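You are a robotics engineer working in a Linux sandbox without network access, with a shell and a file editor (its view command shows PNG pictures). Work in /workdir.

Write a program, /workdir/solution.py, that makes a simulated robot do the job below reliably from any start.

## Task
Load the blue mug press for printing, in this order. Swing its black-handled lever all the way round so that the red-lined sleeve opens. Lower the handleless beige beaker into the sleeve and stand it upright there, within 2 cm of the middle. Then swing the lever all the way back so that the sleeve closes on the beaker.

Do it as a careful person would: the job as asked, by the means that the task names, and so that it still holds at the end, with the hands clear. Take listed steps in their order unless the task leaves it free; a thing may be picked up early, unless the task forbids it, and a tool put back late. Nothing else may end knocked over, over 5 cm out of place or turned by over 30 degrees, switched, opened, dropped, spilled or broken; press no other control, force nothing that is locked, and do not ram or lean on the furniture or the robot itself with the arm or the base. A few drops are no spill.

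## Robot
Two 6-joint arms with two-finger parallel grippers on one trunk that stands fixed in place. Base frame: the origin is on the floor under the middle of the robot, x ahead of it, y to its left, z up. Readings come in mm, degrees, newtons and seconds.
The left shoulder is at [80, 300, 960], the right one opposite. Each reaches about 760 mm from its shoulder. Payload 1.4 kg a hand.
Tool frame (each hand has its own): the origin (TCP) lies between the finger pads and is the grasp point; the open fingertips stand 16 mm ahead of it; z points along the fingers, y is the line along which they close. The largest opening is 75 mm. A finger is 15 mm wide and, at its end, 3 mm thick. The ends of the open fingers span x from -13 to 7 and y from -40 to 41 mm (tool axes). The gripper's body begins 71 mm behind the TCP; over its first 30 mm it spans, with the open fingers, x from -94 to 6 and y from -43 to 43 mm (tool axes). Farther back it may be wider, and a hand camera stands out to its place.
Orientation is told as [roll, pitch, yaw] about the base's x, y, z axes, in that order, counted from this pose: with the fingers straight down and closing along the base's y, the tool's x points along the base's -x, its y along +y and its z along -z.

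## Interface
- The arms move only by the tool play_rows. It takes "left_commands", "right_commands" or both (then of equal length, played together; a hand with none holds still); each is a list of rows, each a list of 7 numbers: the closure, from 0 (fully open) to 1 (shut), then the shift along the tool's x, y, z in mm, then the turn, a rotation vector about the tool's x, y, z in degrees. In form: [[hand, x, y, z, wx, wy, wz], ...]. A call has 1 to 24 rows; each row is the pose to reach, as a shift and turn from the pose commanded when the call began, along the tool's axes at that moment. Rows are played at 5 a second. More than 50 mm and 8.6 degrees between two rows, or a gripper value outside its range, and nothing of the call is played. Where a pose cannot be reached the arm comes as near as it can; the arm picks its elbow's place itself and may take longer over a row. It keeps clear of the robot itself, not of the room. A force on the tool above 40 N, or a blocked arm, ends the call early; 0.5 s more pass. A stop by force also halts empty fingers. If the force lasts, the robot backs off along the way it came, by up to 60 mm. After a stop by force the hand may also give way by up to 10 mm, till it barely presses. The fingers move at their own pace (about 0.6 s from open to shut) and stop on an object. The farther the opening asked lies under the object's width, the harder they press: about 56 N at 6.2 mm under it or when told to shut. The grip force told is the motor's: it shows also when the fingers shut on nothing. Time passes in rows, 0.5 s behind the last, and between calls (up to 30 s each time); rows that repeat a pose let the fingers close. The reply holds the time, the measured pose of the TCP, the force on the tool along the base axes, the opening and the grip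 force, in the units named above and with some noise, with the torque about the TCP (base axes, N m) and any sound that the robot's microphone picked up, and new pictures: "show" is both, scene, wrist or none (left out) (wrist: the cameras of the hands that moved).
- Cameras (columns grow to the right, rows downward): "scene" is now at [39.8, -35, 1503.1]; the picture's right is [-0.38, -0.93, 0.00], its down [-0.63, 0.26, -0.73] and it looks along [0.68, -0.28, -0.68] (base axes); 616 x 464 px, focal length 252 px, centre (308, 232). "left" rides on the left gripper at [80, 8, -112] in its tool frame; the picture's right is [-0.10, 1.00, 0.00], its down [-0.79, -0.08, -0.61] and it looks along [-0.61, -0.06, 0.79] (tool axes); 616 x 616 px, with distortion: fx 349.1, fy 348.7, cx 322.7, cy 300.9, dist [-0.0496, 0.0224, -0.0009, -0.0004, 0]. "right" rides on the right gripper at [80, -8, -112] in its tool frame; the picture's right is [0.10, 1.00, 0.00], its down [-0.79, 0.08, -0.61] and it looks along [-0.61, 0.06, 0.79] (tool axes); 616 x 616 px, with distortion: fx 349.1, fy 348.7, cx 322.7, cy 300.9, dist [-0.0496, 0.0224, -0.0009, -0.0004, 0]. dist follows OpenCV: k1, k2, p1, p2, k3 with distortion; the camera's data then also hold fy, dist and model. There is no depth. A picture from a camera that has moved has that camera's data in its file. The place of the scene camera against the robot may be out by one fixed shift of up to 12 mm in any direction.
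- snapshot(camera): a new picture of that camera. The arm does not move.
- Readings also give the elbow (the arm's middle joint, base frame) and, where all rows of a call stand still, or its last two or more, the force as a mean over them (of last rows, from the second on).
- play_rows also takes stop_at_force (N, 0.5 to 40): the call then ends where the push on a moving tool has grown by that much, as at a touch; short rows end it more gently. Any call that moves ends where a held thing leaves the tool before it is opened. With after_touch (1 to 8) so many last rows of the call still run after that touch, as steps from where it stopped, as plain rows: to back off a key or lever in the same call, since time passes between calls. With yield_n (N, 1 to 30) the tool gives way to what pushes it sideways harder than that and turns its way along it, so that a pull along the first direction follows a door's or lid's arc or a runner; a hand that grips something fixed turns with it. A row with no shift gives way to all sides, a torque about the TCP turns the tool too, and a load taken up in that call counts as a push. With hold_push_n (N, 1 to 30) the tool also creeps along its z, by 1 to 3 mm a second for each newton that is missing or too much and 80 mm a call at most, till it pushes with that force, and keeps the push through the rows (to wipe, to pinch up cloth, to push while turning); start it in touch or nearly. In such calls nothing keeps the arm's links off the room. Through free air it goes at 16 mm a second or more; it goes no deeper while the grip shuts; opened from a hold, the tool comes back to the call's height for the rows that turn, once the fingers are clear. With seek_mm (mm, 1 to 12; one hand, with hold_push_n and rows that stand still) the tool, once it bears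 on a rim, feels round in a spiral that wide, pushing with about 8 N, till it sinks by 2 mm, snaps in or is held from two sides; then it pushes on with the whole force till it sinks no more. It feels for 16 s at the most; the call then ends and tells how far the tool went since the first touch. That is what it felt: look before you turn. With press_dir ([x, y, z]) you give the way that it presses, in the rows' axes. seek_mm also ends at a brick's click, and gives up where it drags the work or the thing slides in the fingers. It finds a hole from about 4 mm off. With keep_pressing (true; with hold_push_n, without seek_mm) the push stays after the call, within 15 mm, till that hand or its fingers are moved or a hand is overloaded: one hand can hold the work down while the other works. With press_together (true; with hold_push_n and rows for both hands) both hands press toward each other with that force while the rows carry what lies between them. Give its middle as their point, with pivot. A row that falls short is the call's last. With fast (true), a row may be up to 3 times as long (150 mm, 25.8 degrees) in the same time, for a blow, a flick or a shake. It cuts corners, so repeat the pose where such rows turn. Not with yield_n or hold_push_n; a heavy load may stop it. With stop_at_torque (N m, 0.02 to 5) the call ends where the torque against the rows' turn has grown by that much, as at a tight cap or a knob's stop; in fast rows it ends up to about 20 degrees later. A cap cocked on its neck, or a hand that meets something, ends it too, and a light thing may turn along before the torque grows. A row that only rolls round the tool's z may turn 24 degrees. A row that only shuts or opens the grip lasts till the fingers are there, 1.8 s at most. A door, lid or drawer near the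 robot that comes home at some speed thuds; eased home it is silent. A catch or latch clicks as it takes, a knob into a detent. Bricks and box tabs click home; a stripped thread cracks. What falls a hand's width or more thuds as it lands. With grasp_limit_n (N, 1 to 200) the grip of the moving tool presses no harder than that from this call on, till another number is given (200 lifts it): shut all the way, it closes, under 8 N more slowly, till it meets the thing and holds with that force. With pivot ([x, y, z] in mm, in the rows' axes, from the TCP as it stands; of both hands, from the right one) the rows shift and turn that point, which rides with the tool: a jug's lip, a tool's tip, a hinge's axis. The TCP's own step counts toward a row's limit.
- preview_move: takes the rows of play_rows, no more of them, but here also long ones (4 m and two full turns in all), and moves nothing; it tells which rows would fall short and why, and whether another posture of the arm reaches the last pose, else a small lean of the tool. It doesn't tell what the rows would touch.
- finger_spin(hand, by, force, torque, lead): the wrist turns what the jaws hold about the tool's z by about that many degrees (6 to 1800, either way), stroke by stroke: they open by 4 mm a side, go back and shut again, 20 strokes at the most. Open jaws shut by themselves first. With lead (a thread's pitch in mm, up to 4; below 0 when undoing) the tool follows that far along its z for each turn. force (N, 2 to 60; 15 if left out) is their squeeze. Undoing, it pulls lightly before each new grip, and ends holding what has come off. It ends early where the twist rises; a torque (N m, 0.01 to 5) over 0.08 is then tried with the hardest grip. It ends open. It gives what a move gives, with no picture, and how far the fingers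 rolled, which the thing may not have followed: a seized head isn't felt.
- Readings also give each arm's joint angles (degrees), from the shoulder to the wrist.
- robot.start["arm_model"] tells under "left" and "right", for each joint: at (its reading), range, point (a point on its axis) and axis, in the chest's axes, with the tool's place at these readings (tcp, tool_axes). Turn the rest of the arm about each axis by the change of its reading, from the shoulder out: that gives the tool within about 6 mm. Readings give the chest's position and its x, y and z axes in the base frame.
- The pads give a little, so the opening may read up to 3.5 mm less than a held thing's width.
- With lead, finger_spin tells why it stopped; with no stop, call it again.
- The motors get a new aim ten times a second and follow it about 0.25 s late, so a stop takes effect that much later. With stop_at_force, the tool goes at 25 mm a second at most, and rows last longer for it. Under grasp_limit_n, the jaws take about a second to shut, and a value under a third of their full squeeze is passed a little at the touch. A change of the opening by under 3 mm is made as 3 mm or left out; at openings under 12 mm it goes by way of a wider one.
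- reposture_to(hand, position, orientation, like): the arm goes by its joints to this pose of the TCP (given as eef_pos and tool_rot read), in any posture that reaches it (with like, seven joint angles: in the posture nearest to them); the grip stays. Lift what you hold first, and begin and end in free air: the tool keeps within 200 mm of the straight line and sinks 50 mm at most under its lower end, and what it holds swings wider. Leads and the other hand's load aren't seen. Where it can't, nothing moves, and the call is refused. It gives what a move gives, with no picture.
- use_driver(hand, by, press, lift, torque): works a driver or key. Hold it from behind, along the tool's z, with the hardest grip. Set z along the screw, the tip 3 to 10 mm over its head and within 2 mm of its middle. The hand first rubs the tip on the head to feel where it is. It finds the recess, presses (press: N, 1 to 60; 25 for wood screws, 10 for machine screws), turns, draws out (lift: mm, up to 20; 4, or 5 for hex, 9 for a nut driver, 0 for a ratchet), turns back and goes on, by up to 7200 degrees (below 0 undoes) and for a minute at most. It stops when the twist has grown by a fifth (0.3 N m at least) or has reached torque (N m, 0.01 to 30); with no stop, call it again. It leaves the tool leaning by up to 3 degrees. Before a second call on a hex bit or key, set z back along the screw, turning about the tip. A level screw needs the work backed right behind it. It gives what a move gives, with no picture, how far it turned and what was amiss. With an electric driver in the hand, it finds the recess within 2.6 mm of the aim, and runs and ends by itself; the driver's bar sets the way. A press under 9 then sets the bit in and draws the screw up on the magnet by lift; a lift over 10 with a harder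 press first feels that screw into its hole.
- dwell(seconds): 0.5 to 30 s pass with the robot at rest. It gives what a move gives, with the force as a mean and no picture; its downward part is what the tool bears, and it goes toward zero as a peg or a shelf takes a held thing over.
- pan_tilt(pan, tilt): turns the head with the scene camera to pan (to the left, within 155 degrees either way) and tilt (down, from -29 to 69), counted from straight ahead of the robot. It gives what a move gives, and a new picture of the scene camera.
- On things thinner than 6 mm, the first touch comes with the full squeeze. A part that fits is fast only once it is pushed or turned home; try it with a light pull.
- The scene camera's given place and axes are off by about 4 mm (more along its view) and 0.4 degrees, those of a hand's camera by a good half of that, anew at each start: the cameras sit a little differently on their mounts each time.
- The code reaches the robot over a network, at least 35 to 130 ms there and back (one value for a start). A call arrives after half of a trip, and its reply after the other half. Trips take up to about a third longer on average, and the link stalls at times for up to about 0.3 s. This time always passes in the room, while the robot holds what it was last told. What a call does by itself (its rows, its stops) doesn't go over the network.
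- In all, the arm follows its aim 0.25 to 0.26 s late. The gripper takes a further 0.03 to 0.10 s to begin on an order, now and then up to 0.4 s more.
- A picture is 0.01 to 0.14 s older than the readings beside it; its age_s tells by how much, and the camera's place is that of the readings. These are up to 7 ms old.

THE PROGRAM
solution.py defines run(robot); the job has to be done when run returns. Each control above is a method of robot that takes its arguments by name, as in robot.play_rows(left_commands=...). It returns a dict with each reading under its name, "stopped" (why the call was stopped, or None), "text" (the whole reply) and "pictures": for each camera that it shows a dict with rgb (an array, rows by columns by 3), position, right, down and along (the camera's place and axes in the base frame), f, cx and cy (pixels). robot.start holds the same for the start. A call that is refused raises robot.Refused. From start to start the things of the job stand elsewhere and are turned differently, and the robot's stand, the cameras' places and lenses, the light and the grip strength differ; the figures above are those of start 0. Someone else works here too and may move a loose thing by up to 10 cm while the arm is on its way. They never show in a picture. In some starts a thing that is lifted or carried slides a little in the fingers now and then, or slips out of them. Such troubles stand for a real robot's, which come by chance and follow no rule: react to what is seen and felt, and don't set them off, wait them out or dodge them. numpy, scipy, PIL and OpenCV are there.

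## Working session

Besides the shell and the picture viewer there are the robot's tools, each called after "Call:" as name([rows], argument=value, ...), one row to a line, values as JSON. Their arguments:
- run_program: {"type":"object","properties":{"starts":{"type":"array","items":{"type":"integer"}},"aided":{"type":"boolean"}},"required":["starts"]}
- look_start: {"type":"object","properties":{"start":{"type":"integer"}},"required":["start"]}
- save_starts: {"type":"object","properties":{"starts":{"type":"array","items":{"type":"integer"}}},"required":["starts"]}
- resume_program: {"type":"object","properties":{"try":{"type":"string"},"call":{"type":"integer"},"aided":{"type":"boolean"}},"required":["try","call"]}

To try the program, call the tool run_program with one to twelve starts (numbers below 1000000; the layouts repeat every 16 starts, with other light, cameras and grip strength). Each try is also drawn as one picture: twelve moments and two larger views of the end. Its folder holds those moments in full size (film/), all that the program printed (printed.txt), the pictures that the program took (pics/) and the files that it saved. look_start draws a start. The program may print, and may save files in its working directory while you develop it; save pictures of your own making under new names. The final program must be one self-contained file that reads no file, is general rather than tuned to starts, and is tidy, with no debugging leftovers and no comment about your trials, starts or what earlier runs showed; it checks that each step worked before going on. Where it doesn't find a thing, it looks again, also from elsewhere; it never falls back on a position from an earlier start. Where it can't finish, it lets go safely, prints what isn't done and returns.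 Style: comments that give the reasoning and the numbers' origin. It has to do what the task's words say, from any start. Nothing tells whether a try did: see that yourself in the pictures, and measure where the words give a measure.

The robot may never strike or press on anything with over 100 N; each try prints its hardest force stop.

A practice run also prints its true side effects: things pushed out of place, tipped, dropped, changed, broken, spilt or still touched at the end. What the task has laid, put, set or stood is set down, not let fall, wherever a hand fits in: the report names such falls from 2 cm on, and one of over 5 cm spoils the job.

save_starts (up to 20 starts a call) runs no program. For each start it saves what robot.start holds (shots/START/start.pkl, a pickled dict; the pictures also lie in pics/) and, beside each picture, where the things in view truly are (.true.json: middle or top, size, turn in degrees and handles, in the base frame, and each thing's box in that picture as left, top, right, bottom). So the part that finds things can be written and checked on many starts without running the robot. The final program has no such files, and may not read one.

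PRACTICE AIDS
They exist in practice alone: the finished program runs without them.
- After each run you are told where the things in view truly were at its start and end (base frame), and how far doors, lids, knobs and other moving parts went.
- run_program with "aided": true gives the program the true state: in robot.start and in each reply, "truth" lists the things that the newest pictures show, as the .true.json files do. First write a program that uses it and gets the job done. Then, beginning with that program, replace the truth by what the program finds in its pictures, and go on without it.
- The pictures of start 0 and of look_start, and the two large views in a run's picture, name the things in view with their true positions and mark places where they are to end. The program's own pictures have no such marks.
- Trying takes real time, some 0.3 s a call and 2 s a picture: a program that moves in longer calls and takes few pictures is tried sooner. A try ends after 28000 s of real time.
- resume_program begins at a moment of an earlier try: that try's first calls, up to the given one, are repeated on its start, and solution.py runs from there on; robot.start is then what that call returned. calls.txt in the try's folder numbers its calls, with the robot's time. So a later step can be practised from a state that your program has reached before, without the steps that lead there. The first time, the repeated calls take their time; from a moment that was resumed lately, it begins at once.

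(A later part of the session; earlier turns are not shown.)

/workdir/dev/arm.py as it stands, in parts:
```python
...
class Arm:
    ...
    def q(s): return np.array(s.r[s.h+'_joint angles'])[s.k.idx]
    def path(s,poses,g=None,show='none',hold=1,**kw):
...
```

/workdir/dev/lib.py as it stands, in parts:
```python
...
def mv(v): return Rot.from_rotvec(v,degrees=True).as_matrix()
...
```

```bash
cd /workdir; cat > dev/mont.py <<'E'
import sys,cv2,numpy as np
# mont.py out cols files...   (hand pictures are turned upright)
out,cols=sys.argv[1],int(sys.argv[2])
ims=[]
for f in sys.argv[3:]:
    im=cv2.imread(f)
    if 'left' in f or 'right' in f: im=im[::-1,::-1].copy()
    c=np.zeros((616,616,3),np.uint8); h,w=im.shape[:2]; c[:min(h,616),:min(w,616)]=im[:616,:616]
    cv2.putText(c,f[-28:],(5,15),0,.5,(0,255,255),1); ims.append(c)
while len(ims)%cols: ims.append(ims[0]*0)
cv2.imwrite(out,np.vstack([np.hstack(ims[i:i+cols]) for i in range(0,len(ims),cols)]))
E
ls runs/004_start0/pics/*.png; python3 dev/mont.py m1.png 3 $(ls runs/004_start0/pics/*left.png | tail -6);  python3 dev/mont.py m2.png 3 $(ls runs/004_start0/pics/*right.png | tail -7 | grep -v xx | sed 3d)
```

```text
runs/004_start0/pics/000_left.png
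runs/004_start0/pics/000_right.png
runs/004_start0/pics/000_scene.png
runs/004_start0/pics/006_scene.png
runs/004_start0/pics/007_left.png
runs/004_start0/pics/008_left.png
runs/004_start0/pics/009_left.png
runs/004_start0/pics/011_left.png
runs/004_start0/pics/012_left.png
runs/004_start0/pics/013_left.png
runs/004_start0/pics/016_right.png
runs/004_start0/pics/018_right.png
runs/004_start0/pics/019_right.png
runs/004_start0/pics/020_right.png
runs/004_start0/pics/023_right.png
runs/004_start0/pics/024_right.png
runs/004_start0/pics/026_right.png
```

View /workdir/m1.png

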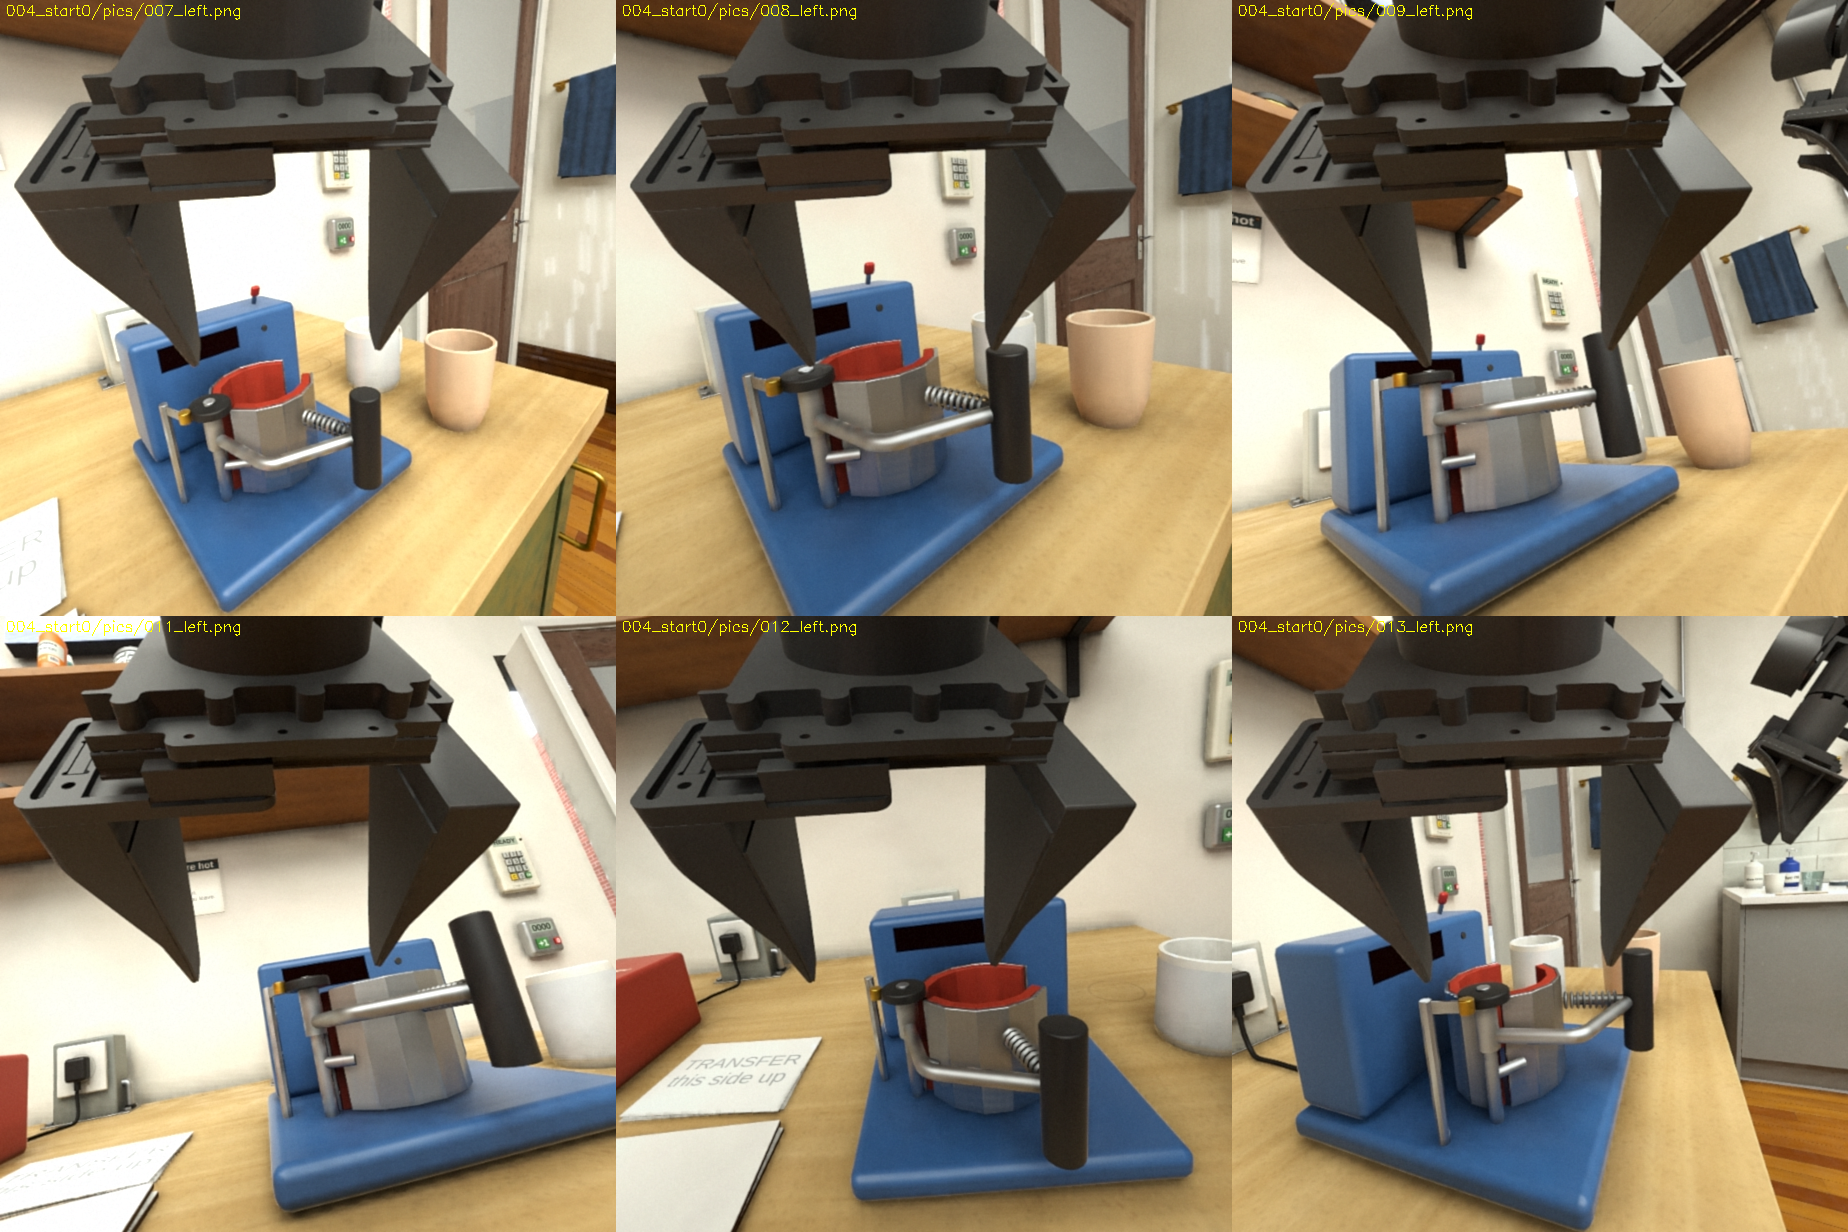

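View /workdir/m2.png

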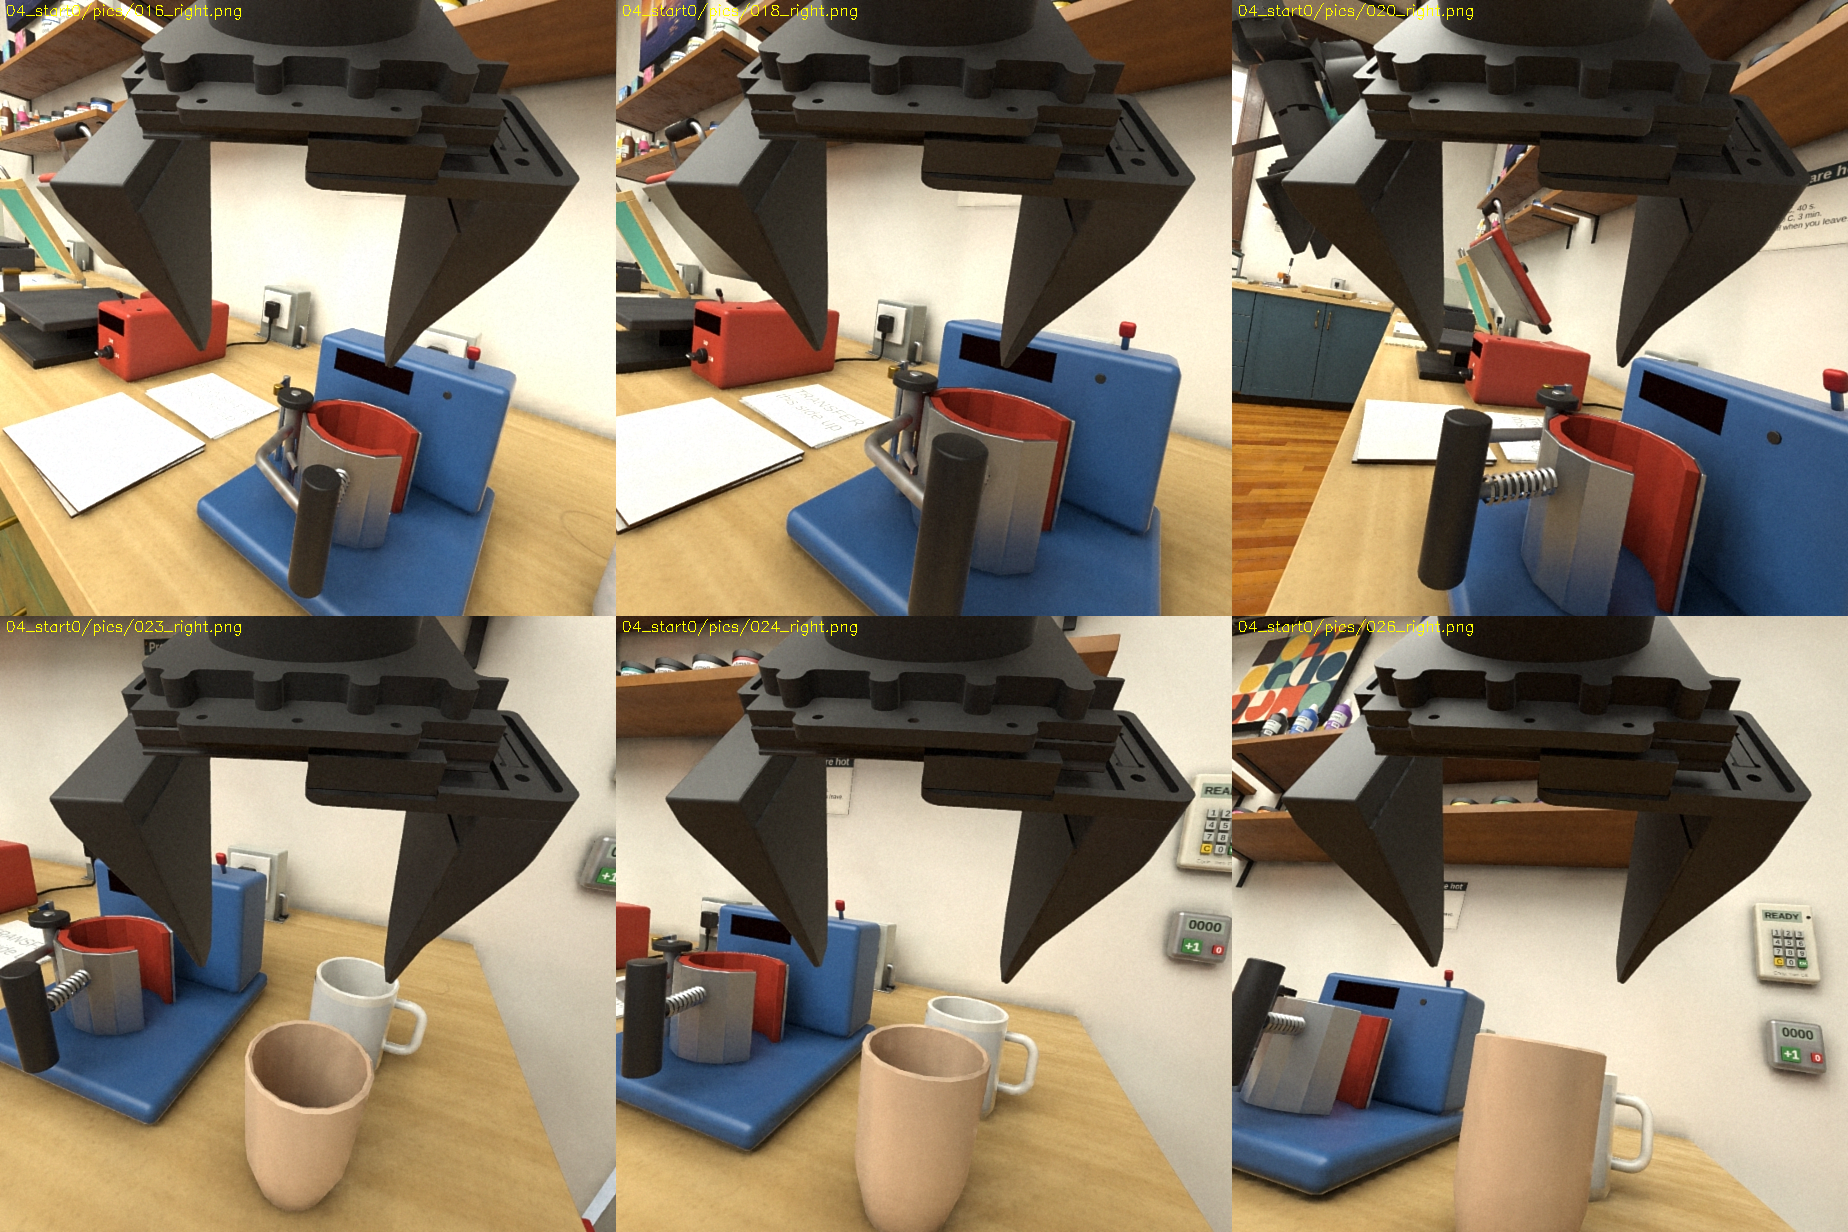

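```bash
cd /workdir/dev; cat > vis.py <<'E'
from lib import *
import json,glob
def load(f):
    d=json.load(open(f[:-4]+'.json')); d['rgb']=cv2.imread(f)[:,:,::-1].copy(); return d
def camRt(d):
    R=Rot.from_matrix(np.array([d['right'],d['down'],d['along']]).T).as_matrix()
    return R,np.array(d['position'],float)
def proj(d,P,R=None,t=None):
    if R is None: R,t=camRt(d)
    X=(np.asarray(P,float)-t)@R
    x=X[...,0]/X[...,2];y=X[...,1]/X[...,2]
    if 'dist' in d:
        k1,k2,p1,p2,k3=d['dist'];r2=x*x+y*y;f=1+k1*r2+k2*r2*r2
        x,y=x*f+2*p1*x*y+p2*(r2+2*x*x),y*f+p1*(r2+2*y*y)+2*p2*x*y
    return np.stack([d['f']*x+d['cx'],d.get('fy',d['f'])*y+d['cy']],-1)
def line(im,d,P,col,R=None,t=None,s=1):
    P=np.asarray(P,float)
    Q=np.concatenate([np.linspace(a,b,8) for a,b in zip(P,P[1:])])
    cv2.polylines(im,[np.round(((proj(d,Q,R,t)+.5)*s-.5)*16).astype(np.int32)],False,col,1,cv2.LINE_AA,4)
def circ(c,r,n=24): 
    a=np.linspace(0,2*np.pi,n+1); return np.array(c)+np.c_[r*np.cos(a),r*np.sin(a),0*a]
E
python3 - <<'E'
import sys; sys.path.insert(0,'/workdir/dev')
from vis import *
fs=sorted(glob.glob('/workdir/runs/004_start0/pics/*.png'))[4:]
ims=[]
for f in [fs[i] for i in (0,2,4,6,9,11)]:
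    d=load(f); im=d['rgb'].copy()
    line(im,d,[(513,-110,904),(513,110,904),(753,110,904),(753,-110,904),(513,-110,904)],(0,255,0))
    line(im,d,[(500,-22,930),(500,-22,1010)],(0,255,0))
    line(im,d,[(590,64,904),(590,64,1010)],(0,255,0))
    line(im,d,circ((598,0,994),45),(0,255,0))
    line(im,d,circ((528,-220,986),39),(0,255,0))
    line(im,d,circ((706,-60,1055),5),(0,255,0))
    ims.append(im[::-1,::-1,::-1])
cv2.imwrite('/workdir/m1.png',np.vstack([np.hstack(ims[:3]),np.hstack(ims[3:])]))
E
```

```text
/workdir/dev/vis.py:19: RuntimeWarning: invalid value encountered in cast
  cv2.polylines(im,[np.round(((proj(d,Q,R,t)+.5)*s-.5)*16).astype(np.int32)],False,col,1,cv2.LINE_AA,4)
```

View /workdir/m1.png

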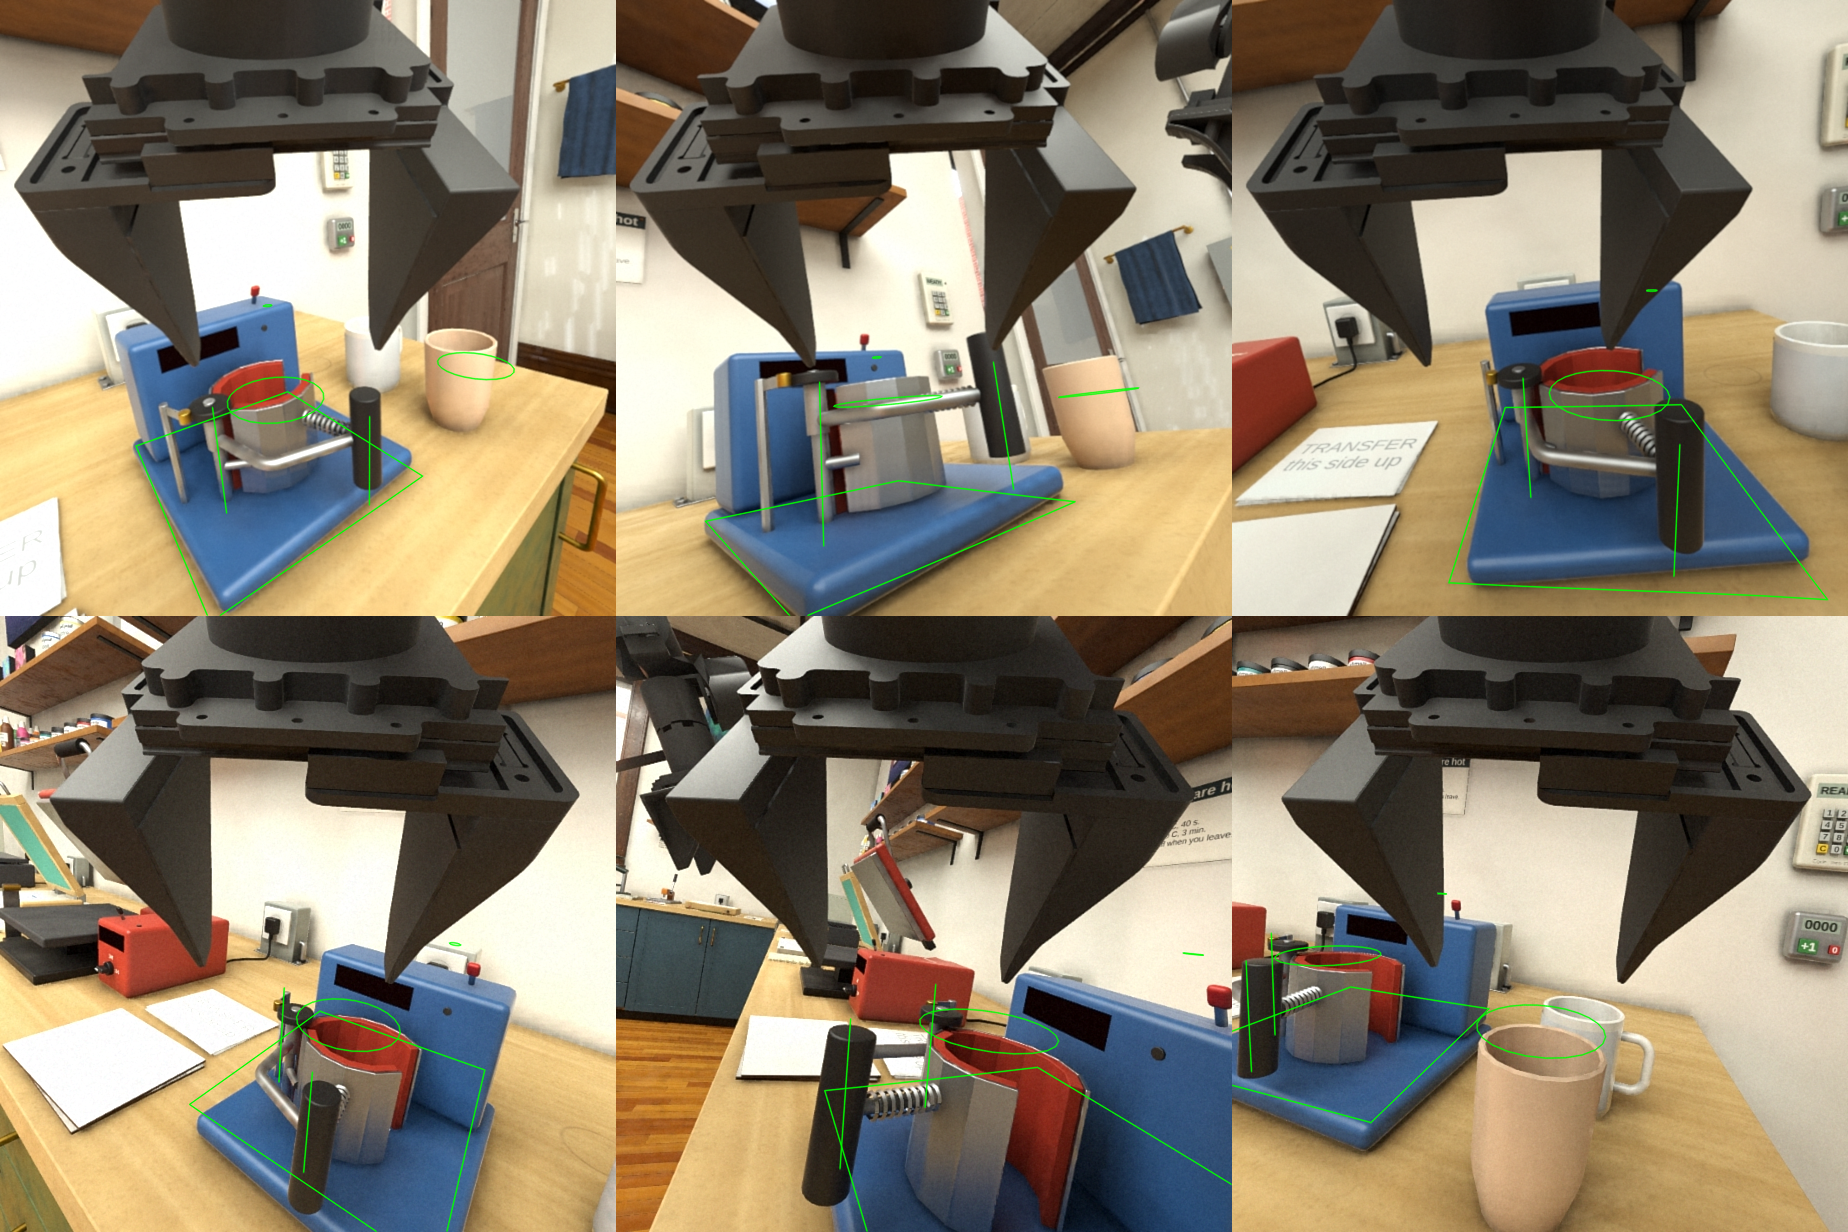

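```bash
cd /workdir; cat > dev/zoom.py <<'E'
import sys,cv2,numpy as np
# zoom.py out file x0 y0 x1 y1 scale  (coordinates in the upright picture)
def zoom(f,x0,y0,x1,y1,s,grid=True):
    im=cv2.imread(f)
    if 'left' in f or 'right' in f: im=im[::-1,::-1].copy()
    z=cv2.resize(im[y0:y1,x0:x1],None,fx=s,fy=s,interpolation=cv2.INTER_CUBIC)
    if grid:
        for x in range((x0+19)//20*20,x1,20):
            X=int((x-x0+.5)*s);cv2.line(z,(X,0),(X,8),(0,255,0));cv2.putText(z,str(x),(X-12,20),0,.4,(0,160,0))
        for y in range((y0+19)//20*20,y1,20):
            Y=int((y-y0+.5)*s);cv2.line(z,(0,Y),(8,Y),(0,255,0));cv2.putText(z,str(y),(10,Y+4),0,.4,(0,160,0))
    return z
if __name__=='__main__':
    cv2.imwrite(sys.argv[1],zoom(sys.argv[2],*map(int,sys.argv[3:8])))
E
python3 dev/zoom.py m1.png runs/004_start0/pics/008_left.png 70 250 560 616 3; python3 dev/zoom.py m2.png runs/004_start0/pics/018_right.png 160 300 600 616 3;
```

```text
(no output)
```

View /workdir/m1.png

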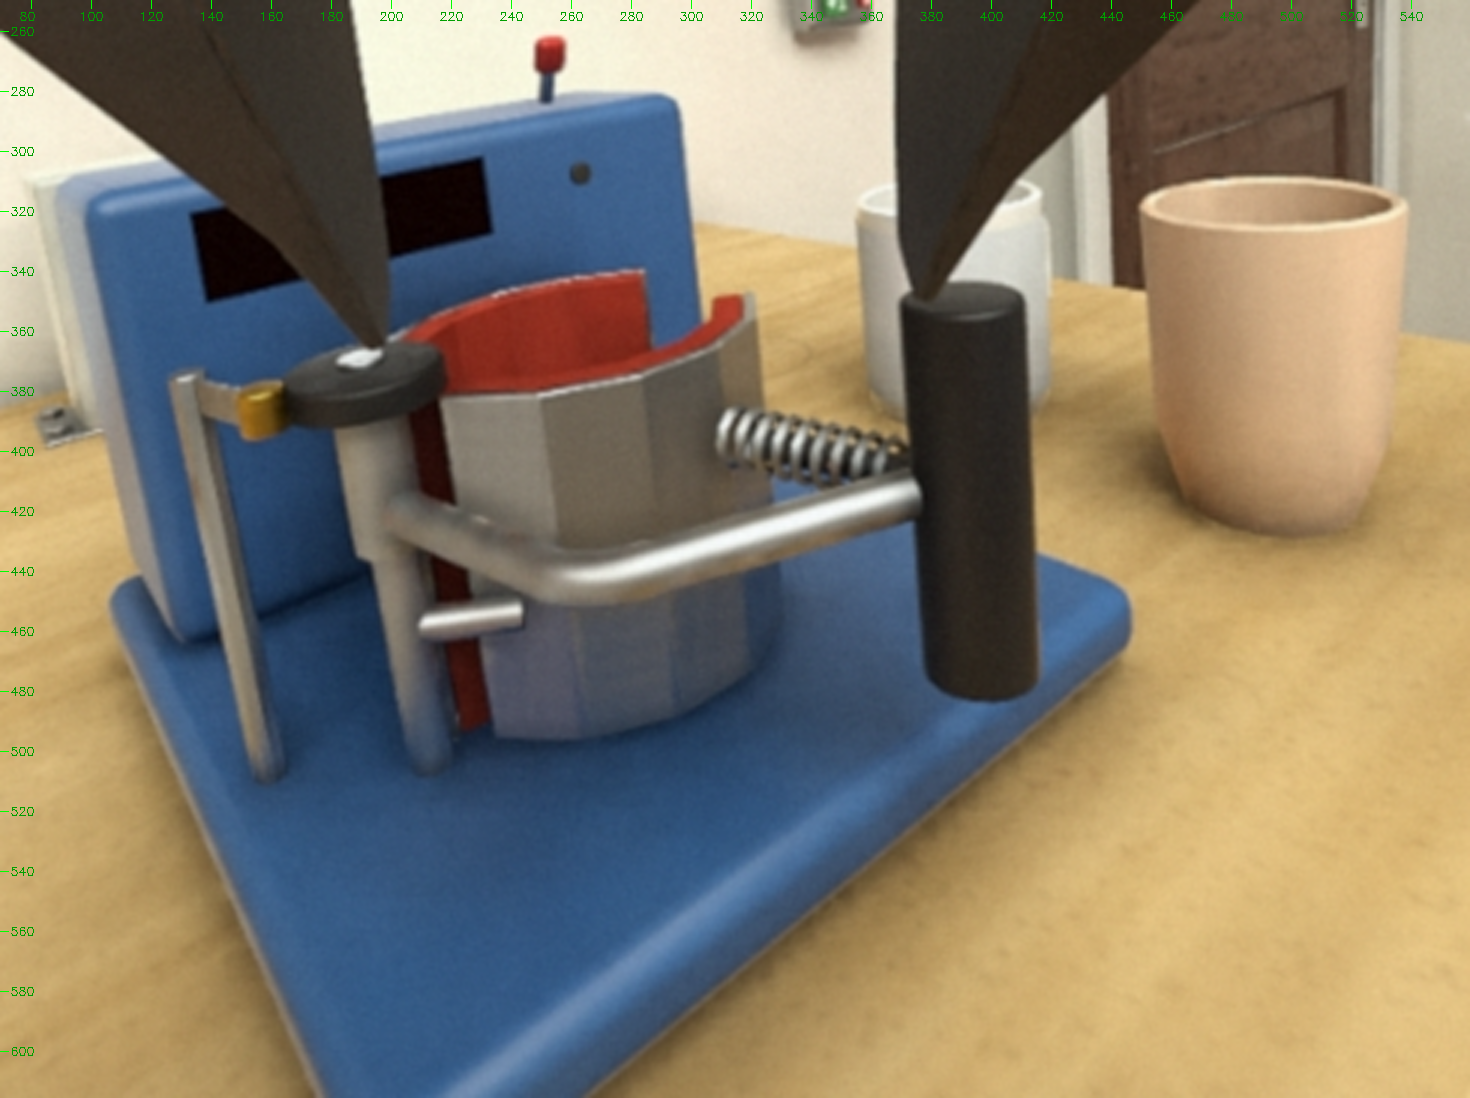

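View /workdir/m2.png

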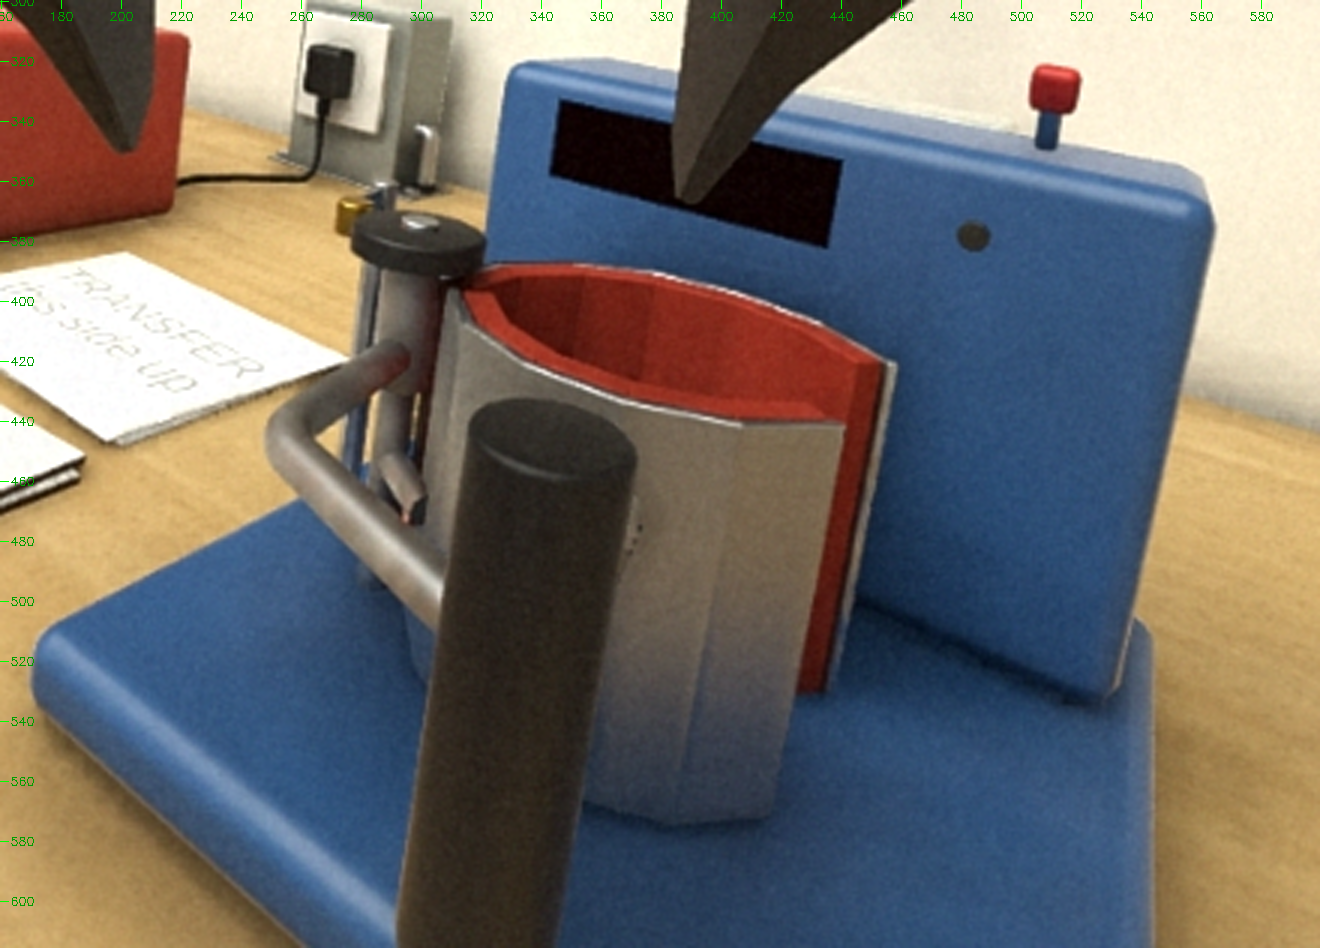

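```bash
cd /workdir/dev; cat > fit0.py <<'E'
from vis import *
from scipy.ndimage import map_coordinates
def box_outline(lo,hi,r,eye,n=14):
    lo=np.array(lo,float)+r;hi=np.array(hi,float)-r
    P=[];N=[];T=[];V=[]
    for k in range(3):
        i,j=(k+1)%3,(k+2)%3
        m=n if hi[k]-lo[k]>100 else (5 if hi[k]-lo[k]>25 else 1)
        for si in(-1,1):
            for sj in(-1,1):
                C=np.zeros((m,3));C[:,k]=lo[k]+(hi[k]-lo[k])*(np.arange(m)+.5)/m
                C[:,i]=hi[i] if si>0 else lo[i];C[:,j]=hi[j] if sj>0 else lo[j]
                v=eye-C[0];v[k]=0;d=np.linalg.norm(v);v/=d;t=np.eye(3)[k];c=r/d
                for s in(-1,1):
                    nn=c*v+s*np.sqrt(1-c*c)*np.cross(t,v)
                    P.append(C+r*nn);N+=[nn]*m;T+=[t]*m;V+=[nn[i]*si>=0 and nn[j]*sj>=0]*m
    return np.vstack(P),np.array(N),np.array(T),np.array(V)
def cyl_outline(c,r,z0,z1,eye,n=8,rr=2.):
    v=np.r_[eye[:2]-c,0];d=np.linalg.norm(v);v/=d;t=np.array([0,0,1.]);w=np.cross(t,v);cc=r/d
    P=[];N=[];T=[]
    for s in(-1,1):
        nn=cc*v+s*np.sqrt(1-cc*cc)*w
        for z in np.linspace(z0+4,z1-4,n): P.append(np.r_[c,z]+r*nn);N.append(nn);T.append(t)
    for z,sg in((z0,-1),(z1,1)):
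        far=(eye[2]-z)*sg>0
        for a in(-.5,0,.5):
            u=(-v if far else v)*np.cos(a)+w*np.sin(a)
            C=np.r_[c,z-sg*rr]+(r-rr)*u;tt=np.cross(t,u);nn=np.cross(tt,eye-C);nn/=np.linalg.norm(nn);nn*=np.sign(nn[2]*sg)
            P.append(C+rr*nn);N.append(nn);T.append(tt)
    return np.array(P),np.array(N),np.array(T),np.ones(len(P),bool)
def rect_outline(x,y0,y1,z0,z1):
    P=[];N=[];T=[]
    for f in np.linspace(.1,.9,7):
        for z,s in((z0,-1),(z1,1)): P.append([x,y0+f*(y1-y0),z]);N.append([0,0,s]);T.append([0,1,0])
    for f in(.25,.5,.75):
        for y,s in((y0,-1),(y1,1)): P.append([x,y,z0+f*(z1-z0)]);N.append([0,s,0]);T.append([0,0,1])
    return np.array(P,float),np.array(N,float),np.array(T,float),np.ones(len(P),bool)
D0=dict(br=8,bz0=0,kx0=80,kx1=140,ky=95,kz0=24,kr=8,hx=-98,hy=-22,hr=12,hz0=50,hz1=135,dy0=-20,dy1=70,dz0=122,dz1=148,kz1=160,bz1=24,bx0=-85)
def model(D,eye):
    parts=[box_outline((D['bx0'],-110,D['bz0']),(155,110,D['bz1']),D['br'],eye),
      box_outline((D['kx0'],-D['ky'],D['kz0']),(D['kx1'],D['ky'],D['kz1']),D['kr'],eye),
      cyl_outline(np.array([D['hx'],D['hy']]),D['hr'],D['hz0'],D['hz1'],eye),
      rect_outline(D['kx0']-.5,D['dy0'],D['dy1'],D['dz0'],D['dz1'])]
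    K=np.concatenate([[i]*len(p[0]) for i,p in enumerate(parts)])
    return [np.concatenate([p[i] for p in parts]) for i in range(4)]+[K]
def hidden(P,eye,D):
    u=eye-P;u/=np.linalg.norm(u,axis=1)[:,None]
    X=P[:,None]+u[:,None]*np.arange(4,260,4.)[None,:,None]
    x,y,z=X[...,0],X[...,1],X[...,2]
    ins=(x>D['kx0']+3)&(x<D['kx1']-3)&(abs(y)<D['ky']-3)&(z<157)
    ins|=(np.hypot(x,y)<54)&(z<120)
    ins|=(np.hypot(x-D['hx'],y-D['hy'])<D['hr']-1.5)&(z>D['hz0']+2)&(z<D['hz1']-2)
    ins|=(np.hypot(x+8,y-64)<18)&(z<130)
    return ins.any(1)
def fmask(d,hand):
    m=np.zeros((616,616),np.uint8)
    if hand=='left': poly=[(0,0),(616,0),(530,190),(450,280),(380,358),(362,330),(362,160),(285,160),(285,205),(190,210),(206,372),(185,372),(50,260),(5,190)]
    else: poly=[(0,0),(616,0),(588,180),(540,250),(395,374),(378,368),(395,205),(298,195),(298,152),(218,150),(218,335),(205,357),(130,285),(42,185)]
    cv2.fillPoly(m,[615-np.array(poly)],1);return m
def feats(d):
    im=cv2.GaussianBlur(d['rgb'].astype(np.float32),(0,0),.7)
    return [im[...,2]-im[...,0], -im.max(2)]
def search(F,uv,n2,w,thr=8):
    s=np.arange(-w-1,w+1.01,.5)
    X=uv[:,None]+n2[:,None]*s[None,:,None]
    t=np.c_[-n2[:,1],n2[:,0]]
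    pr=sum(map_coordinates(F,[X[...,1]+k*t[:,1:],X[...,0]+k*t[:,:1]],order=1,mode='nearest') for k in(-1,0,1))/3
    g=(pr[:,:-2]-pr[:,2:]);i=np.clip(g.argmax(1),1,g.shape[1]-2);a=np.arange(len(i))
    g0,gm,gp=g[a,i],g[a,i-1],g[a,i+1]
    den=gm-2*g0+gp
    off=s[1:-1][i]+.5*np.clip(.5*(gm-gp)/np.where(den<-1e-6,den,-1e9),-1,1)
    return off,(g0>thr)&(g0>=gm)&(g0>=gp)
def campose(d,x):
    R,t=camRt(d);t=t-d['org'];dR=mv(x[:3]);c=d['tcp']-d['org']
    return dR@R,c+dR@(t-c)+x[3:]
def samples(d,x,D):
    R,t=campose(d,x);P,N,T,V,K=model(D,t)
    uv=proj(d,P,R,t);tt=proj(d,P+T,R,t)-uv;n2=np.c_[tt[:,1],-tt[:,0]];n2/=np.linalg.norm(n2,axis=1)[:,None]
    n2*=np.sign(((proj(d,P+N,R,t)-uv)*n2).sum(1))[:,None]
    h,w=d['rgb'].shape[:2]
    V=V&~hidden(P,t,D)&(uv[:,0]>3)&(uv[:,0]<w-4)&(uv[:,1]>3)&(uv[:,1]<h-4)&(((P-t)@R)[:,2]>30)
    iv=np.clip(uv.round().astype(int),0,[w-1,h-1]);V&=d['mask'][iv[:,1],iv[:,0]]==0
    return uv,n2,V,K
def measure(d,x,D,w):
    uv,n2,V,K=samples(d,x,D);off=np.zeros(len(V));ok=V.copy()
    for f,sel in((0,K<2),(1,K>=2)):
        sel=sel&V
        if sel.any(): off[sel],ok[sel]=search(d['F'][f],uv[sel],n2[sel],w)
    return uv+n2*off[:,None],n2,ok
def resid(d,x,D,m):
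    R,t=campose(d,x);P=model(D,t)[0];q,n2,ok=m
    return ((proj(d,P[ok],R,t)-q[ok])*n2[ok]).sum(1)
def prep(f,org):
    d=load(f);hand='left' if 'left' in f else 'right'
    R,t=camRt(d)
    # camera axes in the tool frame
    s=1 if hand=='left' else -1
    Rc=Rot.from_matrix(np.array([[-.10*s,1,0],[-.79,-.08*s,-.61],[-.61,-.06*s,.79]]).T).as_matrix()
    d['Rt']=R@Rc.T;d['tcp']=t-d['Rt']@np.array([80,8*s,-112.]);d['org']=np.array(org,float);d['mask']=fmask(d,hand);d['F']=feats(d);d['hand']=hand;d['file']=f
    return d
def draw(d,x,D,s=1):
    im=cv2.resize(d['rgb'],None,fx=s,fy=s);uv,n2,V,K=samples(d,x,D);q,_,ok=measure(d,x,D,3)
    for p,o in zip(uv[V],ok[V]): cv2.circle(im,tuple(np.round(((p+.5)*s-.5)*16).astype(int)),24,(0,255,0) if o else (255,0,255),-1,cv2.LINE_AA,4)
    return im[::-1,::-1,::-1]
E
cat > ba1.py <<'E'
from fit0 import *
fs=sorted(glob.glob('/workdir/runs/004_start0/pics/*.png'))[4:]
ds=[prep(f,(598,0,880)) for f in fs]
D=dict(D0)
xs=[]
for d in ds:
    best=None
    G=[cv2.GaussianBlur(F,(0,0),3) for F in d['F']]
    G=[(cv2.Sobel(F,-1,1,0),cv2.Sobel(F,-1,0,1)) for F in G]
    x=np.zeros(6);uv,n2,V,K=samples(d,x,D);sel=V&(K<2)
    sh=np.stack(np.meshgrid(np.arange(-60,61,3),np.arange(-60,61,3)),-1).reshape(-1,2)
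    X=np.clip((uv[sel][None]+sh[:,None]).round().astype(int),0,615)
    sc=np.clip(-(G[0][0][X[...,1],X[...,0]]*n2[sel,0]+G[0][1][X[...,1],X[...,0]]*n2[sel,1]),-20,80).sum(1)
    s=sh[sc.argmax()]
    m=(uv+s,n2,sel)
    pri=np.array([4,4,4,4,4,4.])
    x=least_squares(lambda x:np.r_[resid(d,x,D,m)/3,x/pri],x).x
    for w in(20,14,10,8):
        m=measure(d,x,D,w)
        x=least_squares(lambda x:np.r_[resid(d,x,D,m)/3,x/pri],x,loss='soft_l1').x
    xs.append(x);print(d['file'][-14:],s,x.round(1))
keys=list(D)
keys=[k for k in keys if k not in('kz1','bz1','bx0','kz0')]
from scipy.sparse import lil_matrix
for w in(10,8,5,3,2,2):
    ms=[measure(d,x,D,w) for d,x in zip(ds,xs)]
    def fun(z):
        DD=dict(D);DD.update(zip(keys,z[:len(keys)]));X=z[len(keys):].reshape(-1,6)
        return np.concatenate([np.r_[resid(d,x,DD,m)/(w/4),x/np.array([8,8,8,20,20,20])] for d,x,m in zip(ds,X,ms)]+[(z[:len(keys)]-[D0[k] for k in keys])/20])
    z=np.r_[[D[k] for k in keys],np.ravel(xs)]
    S=lil_matrix((len(fun(z)),len(z)));S[:,:len(keys)]=1;o=0
    for i,m in enumerate(ms):
        n=m[2].sum()+6;S[o:o+n,len(keys)+6*i:len(keys)+6*i+6]=1;o+=n
    from scipy.optimize._numdiff import approx_derivative,group_columns
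    gr=group_columns(S.tocsc())
    r=least_squares(fun,z,jac=lambda z:approx_derivative(fun,z,method='2-point',abs_step=1e-4,sparsity=(S.tocsc(),gr)).toarray(),loss='cauchy',max_nfev=8)
    D.update(zip(keys,r.x[:len(keys)]));xs=list(r.x[len(keys):].reshape(-1,6))
    print(w,{k:round(float(v),1) for k,v in D.items()},np.median(abs(r.fun))*w/4)
for d,x,m in zip(ds,xs,ms): print(d['file'][-14:],x.round(1),'tool',(d['Rt'].T@x[:3]).round(1),(d['Rt'].T@x[3:]).round(1),m[2].sum(),np.median(abs(resid(d,x,D,m))).round(2))
pickle.dump((D,fs,xs),open('ba1.pkl','wb'))
ims=[draw(ds[i],xs[i],D) for i in(0,2,4,6,9,11)]
cv2.imwrite('/workdir/m1.png',np.vstack([np.hstack(ims[:3]),np.hstack(ims[3:])]))
E
time python3 ba1.py
```

```text
s/007_left.png [ 9 18] [ 3.2  2.3 -3.9  0.2  4.3 -1.2]
s/008_left.png [ 9 15] [ 2.7  0.9 -4.1 -4.2  7.5 -7.7]
s/009_left.png [ 3 15] [  3.7  -0.2  -1.6  -4.2   4.  -14. ]
s/011_left.png [-3 21] [  4.6   1.7  -4.1  -1.7   9.6 -12.7]
s/012_left.png [ 9 18] [ 3.6  4.1 -3.6 -1.   0.5 -3.8]
s/013_left.png [12  9] [ 1.8 -0.1 -3.3 -1.9  2.2 -7. ]
/016_right.png [-15 -21] [-1.5 -1.8  3.7  0.4  7.9 10.5]
/018_right.png [-15 -21] [-2.4 -3.2  3.7 -3.6 10.2  7.1]
/019_right.png [-18 -30] [ -2.8  -3.5   2.4 -10.7   2.6  15.3]
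/020_right.png [ 15 -30] [-1.1 -4.1  2.3 -2.   4.3 10.4]
/023_right.png [-21   0] [-2.8 -1.6  3.8  1.6  7.2  8.2]
/024_right.png [-15  -6] [-3.2 -1.5  2.2 -8.3 -2.7 16.8]
/026_right.png [ -9 -12] [-2.  -2.   2.  -1.1  1.6 12.6]
10 {'br': 6.9, 'bz0': 3.6, 'kx0': 81.5, 'kx1': 147.9, 'ky': 98.1, 'kz0': 24.0, 'kr': 3.7, 'hx': -98.3, 'hy': -23.6, 'hr': 11.8, 'hz0': 49.5, 'hz1': 131.5, 'dy0': -14.7, 'dy1': 75.5, 'dz0': 124.9, 'dz1': 150.7, 'kz1': 160.0, 'bz1': 24.0, 'bx0': -85.0} 0.4762064201670322
8 {'br': 6.2, 'bz0': 3.6, 'kx0': 81.5, 'kx1': 155.4, 'ky': 98.7, 'kz0': 24.0, 'kr': 3.6, 'hx': -98.8, 'hy': -23.0, 'hr': 11.9, 'hz0': 49.4, 'hz1': 131.5, 'dy0': -14.9, 'dy1': 75.6, 'dz0': 125.3, 'dz1': 151.0, 'kz1': 160.0, 'bz1': 24.0, 'bx0': -85.0} 0.34680483306454624
5 {'br': 6.2, 'bz0': 3.5, 'kx0': 81.3, 'kx1': 155.6, 'ky': 99.3, 'kz0': 24.0, 'kr': 5.2, 'hx': -98.9, 'hy': -22.9, 'hr': 11.8, 'hz0': 49.2, 'hz1': 131.4, 'dy0': -15.0, 'dy1': 75.4, 'dz0': 125.1, 'dz1': 150.8, 'kz1': 160.0, 'bz1': 24.0, 'bx0': -85.0} 0.25307948292363724
3 {'br': 7.0, 'bz0': 3.2, 'kx0': 80.9, 'kx1': 156.0, 'ky': 99.6, 'kz0': 24.0, 'kr': 7.2, 'hx': -98.7, 'hy': -22.7, 'hr': 11.8, 'hz0': 48.8, 'hz1': 130.8, 'dy0': -14.9, 'dy1': 75.2, 'dz0': 124.9, 'dz1': 150.5, 'kz1': 160.0, 'bz1': 24.0, 'bx0': -85.0} 0.19356162901444574
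2 {'br': 6.9, 'bz0': 3.4, 'kx0': 81.0, 'kx1': 156.0, 'ky': 99.7, 'kz0': 24.0, 'kr': 7.2, 'hx': -98.6, 'hy': -22.7, 'hr': 11.8, 'hz0': 48.8, 'hz1': 130.9, 'dy0': -14.9, 'dy1': 75.2, 'dz0': 124.9, 'dz1': 150.5, 'kz1': 160.0, 'bz1': 24.0, 'bx0': -85.0} 0.1655348720950469
2 {'br': 6.8, 'bz0': 3.5, 'kx0': 81.0, 'kx1': 155.9, 'ky': 99.6, 'kz0': 24.0, 'kr': 7.1, 'hx': -98.7, 'hy': -22.7, 'hr': 11.8, 'hz0': 48.9, 'hz1': 130.9, 'dy0': -14.9, 'dy1': 75.2, 'dz0': 124.9, 'dz1': 150.5, 'kz1': 160.0, 'bz1': 24.0, 'bx0': -85.0} 0.15783424279312258
s/007_left.png [ 3.   0.4 -3.5 -5.2  4.8 -5.3] tool [0.3 1.9 4.2] [ 8.7  1.5 -0.2] 101 0.23
s/008_left.png [ 3.6  0.5 -3.4 -4.3  3.7 -8.1] tool [0.3 2.2 4.4] [9.7 1.1 1.9] 85 0.23
s/009_left.png [  3.6  -1.1   2.2  -6.8  -5.7 -16.1] tool [-3.4  1.1  2.6] [15.9 -8.6  3.4] 61 0.33
s/011_left.png [  5.3   1.   -2.1  -0.5   3.1 -12.5] tool [0.2 1.1 5.7] [11.9  3.1  3.8] 98 0.15
s/012_left.png [ 3.6  2.1 -3.6 -5.3  0.4 -7. ] tool [-0.6  1.5  5.3] [8.4 1.3 1.9] 119 0.14
s/013_left.png [ 1.5 -0.4 -3.4 -2.2  3.2 -5.5] tool [1.6 1.2 3.2] [ 6.6 -0.2  1.2] 88 0.13
/016_right.png [-1.3 -3.7  3.2 -6.1  6.8  6.9] tool [ 0.4 -2.6 -4.4] [-2.7  9.  -6.6] 104 0.17
/018_right.png [-1.6 -3.7  3.1 -6.4  8.   7.3] tool [ 0.1 -2.4 -4.6] [-4.1 10.2 -6.2] 91 0.15
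/019_right.png [ -2.2  -4.5   0.5 -10.4   4.9  11.8] tool [ 1.  -2.4 -4.2] [-9.  10.1 -9.5] 68 0.17
/020_right.png [-1.2 -5.6  2.5 -4.2  6.4  7.3] tool [ 1.6 -1.4 -5.8] [-8.2  6.5 -1.7] 62 0.12
/023_right.png [-1.8 -3.2  3.7 -3.2  2.6  5.2] tool [ 0.3 -2.8 -4.4] [-0.   3.1 -5.9] 73 0.13
/024_right.png [-2.6 -3.4  2.8 -4.6  0.7  8.4] tool [ 0.3 -2.9 -4.2] [-2.8  1.5 -9. ] 75 0.15
/026_right.png [-3.7 -3.1 -0.9 -7.5 12.8 15.1] tool [ 2.3 -2.5 -3.6] [-12.3  14.  -10.1] 61 0.22
real	0m39.468s
user	0m41.606s
sys	0m0.306s
```

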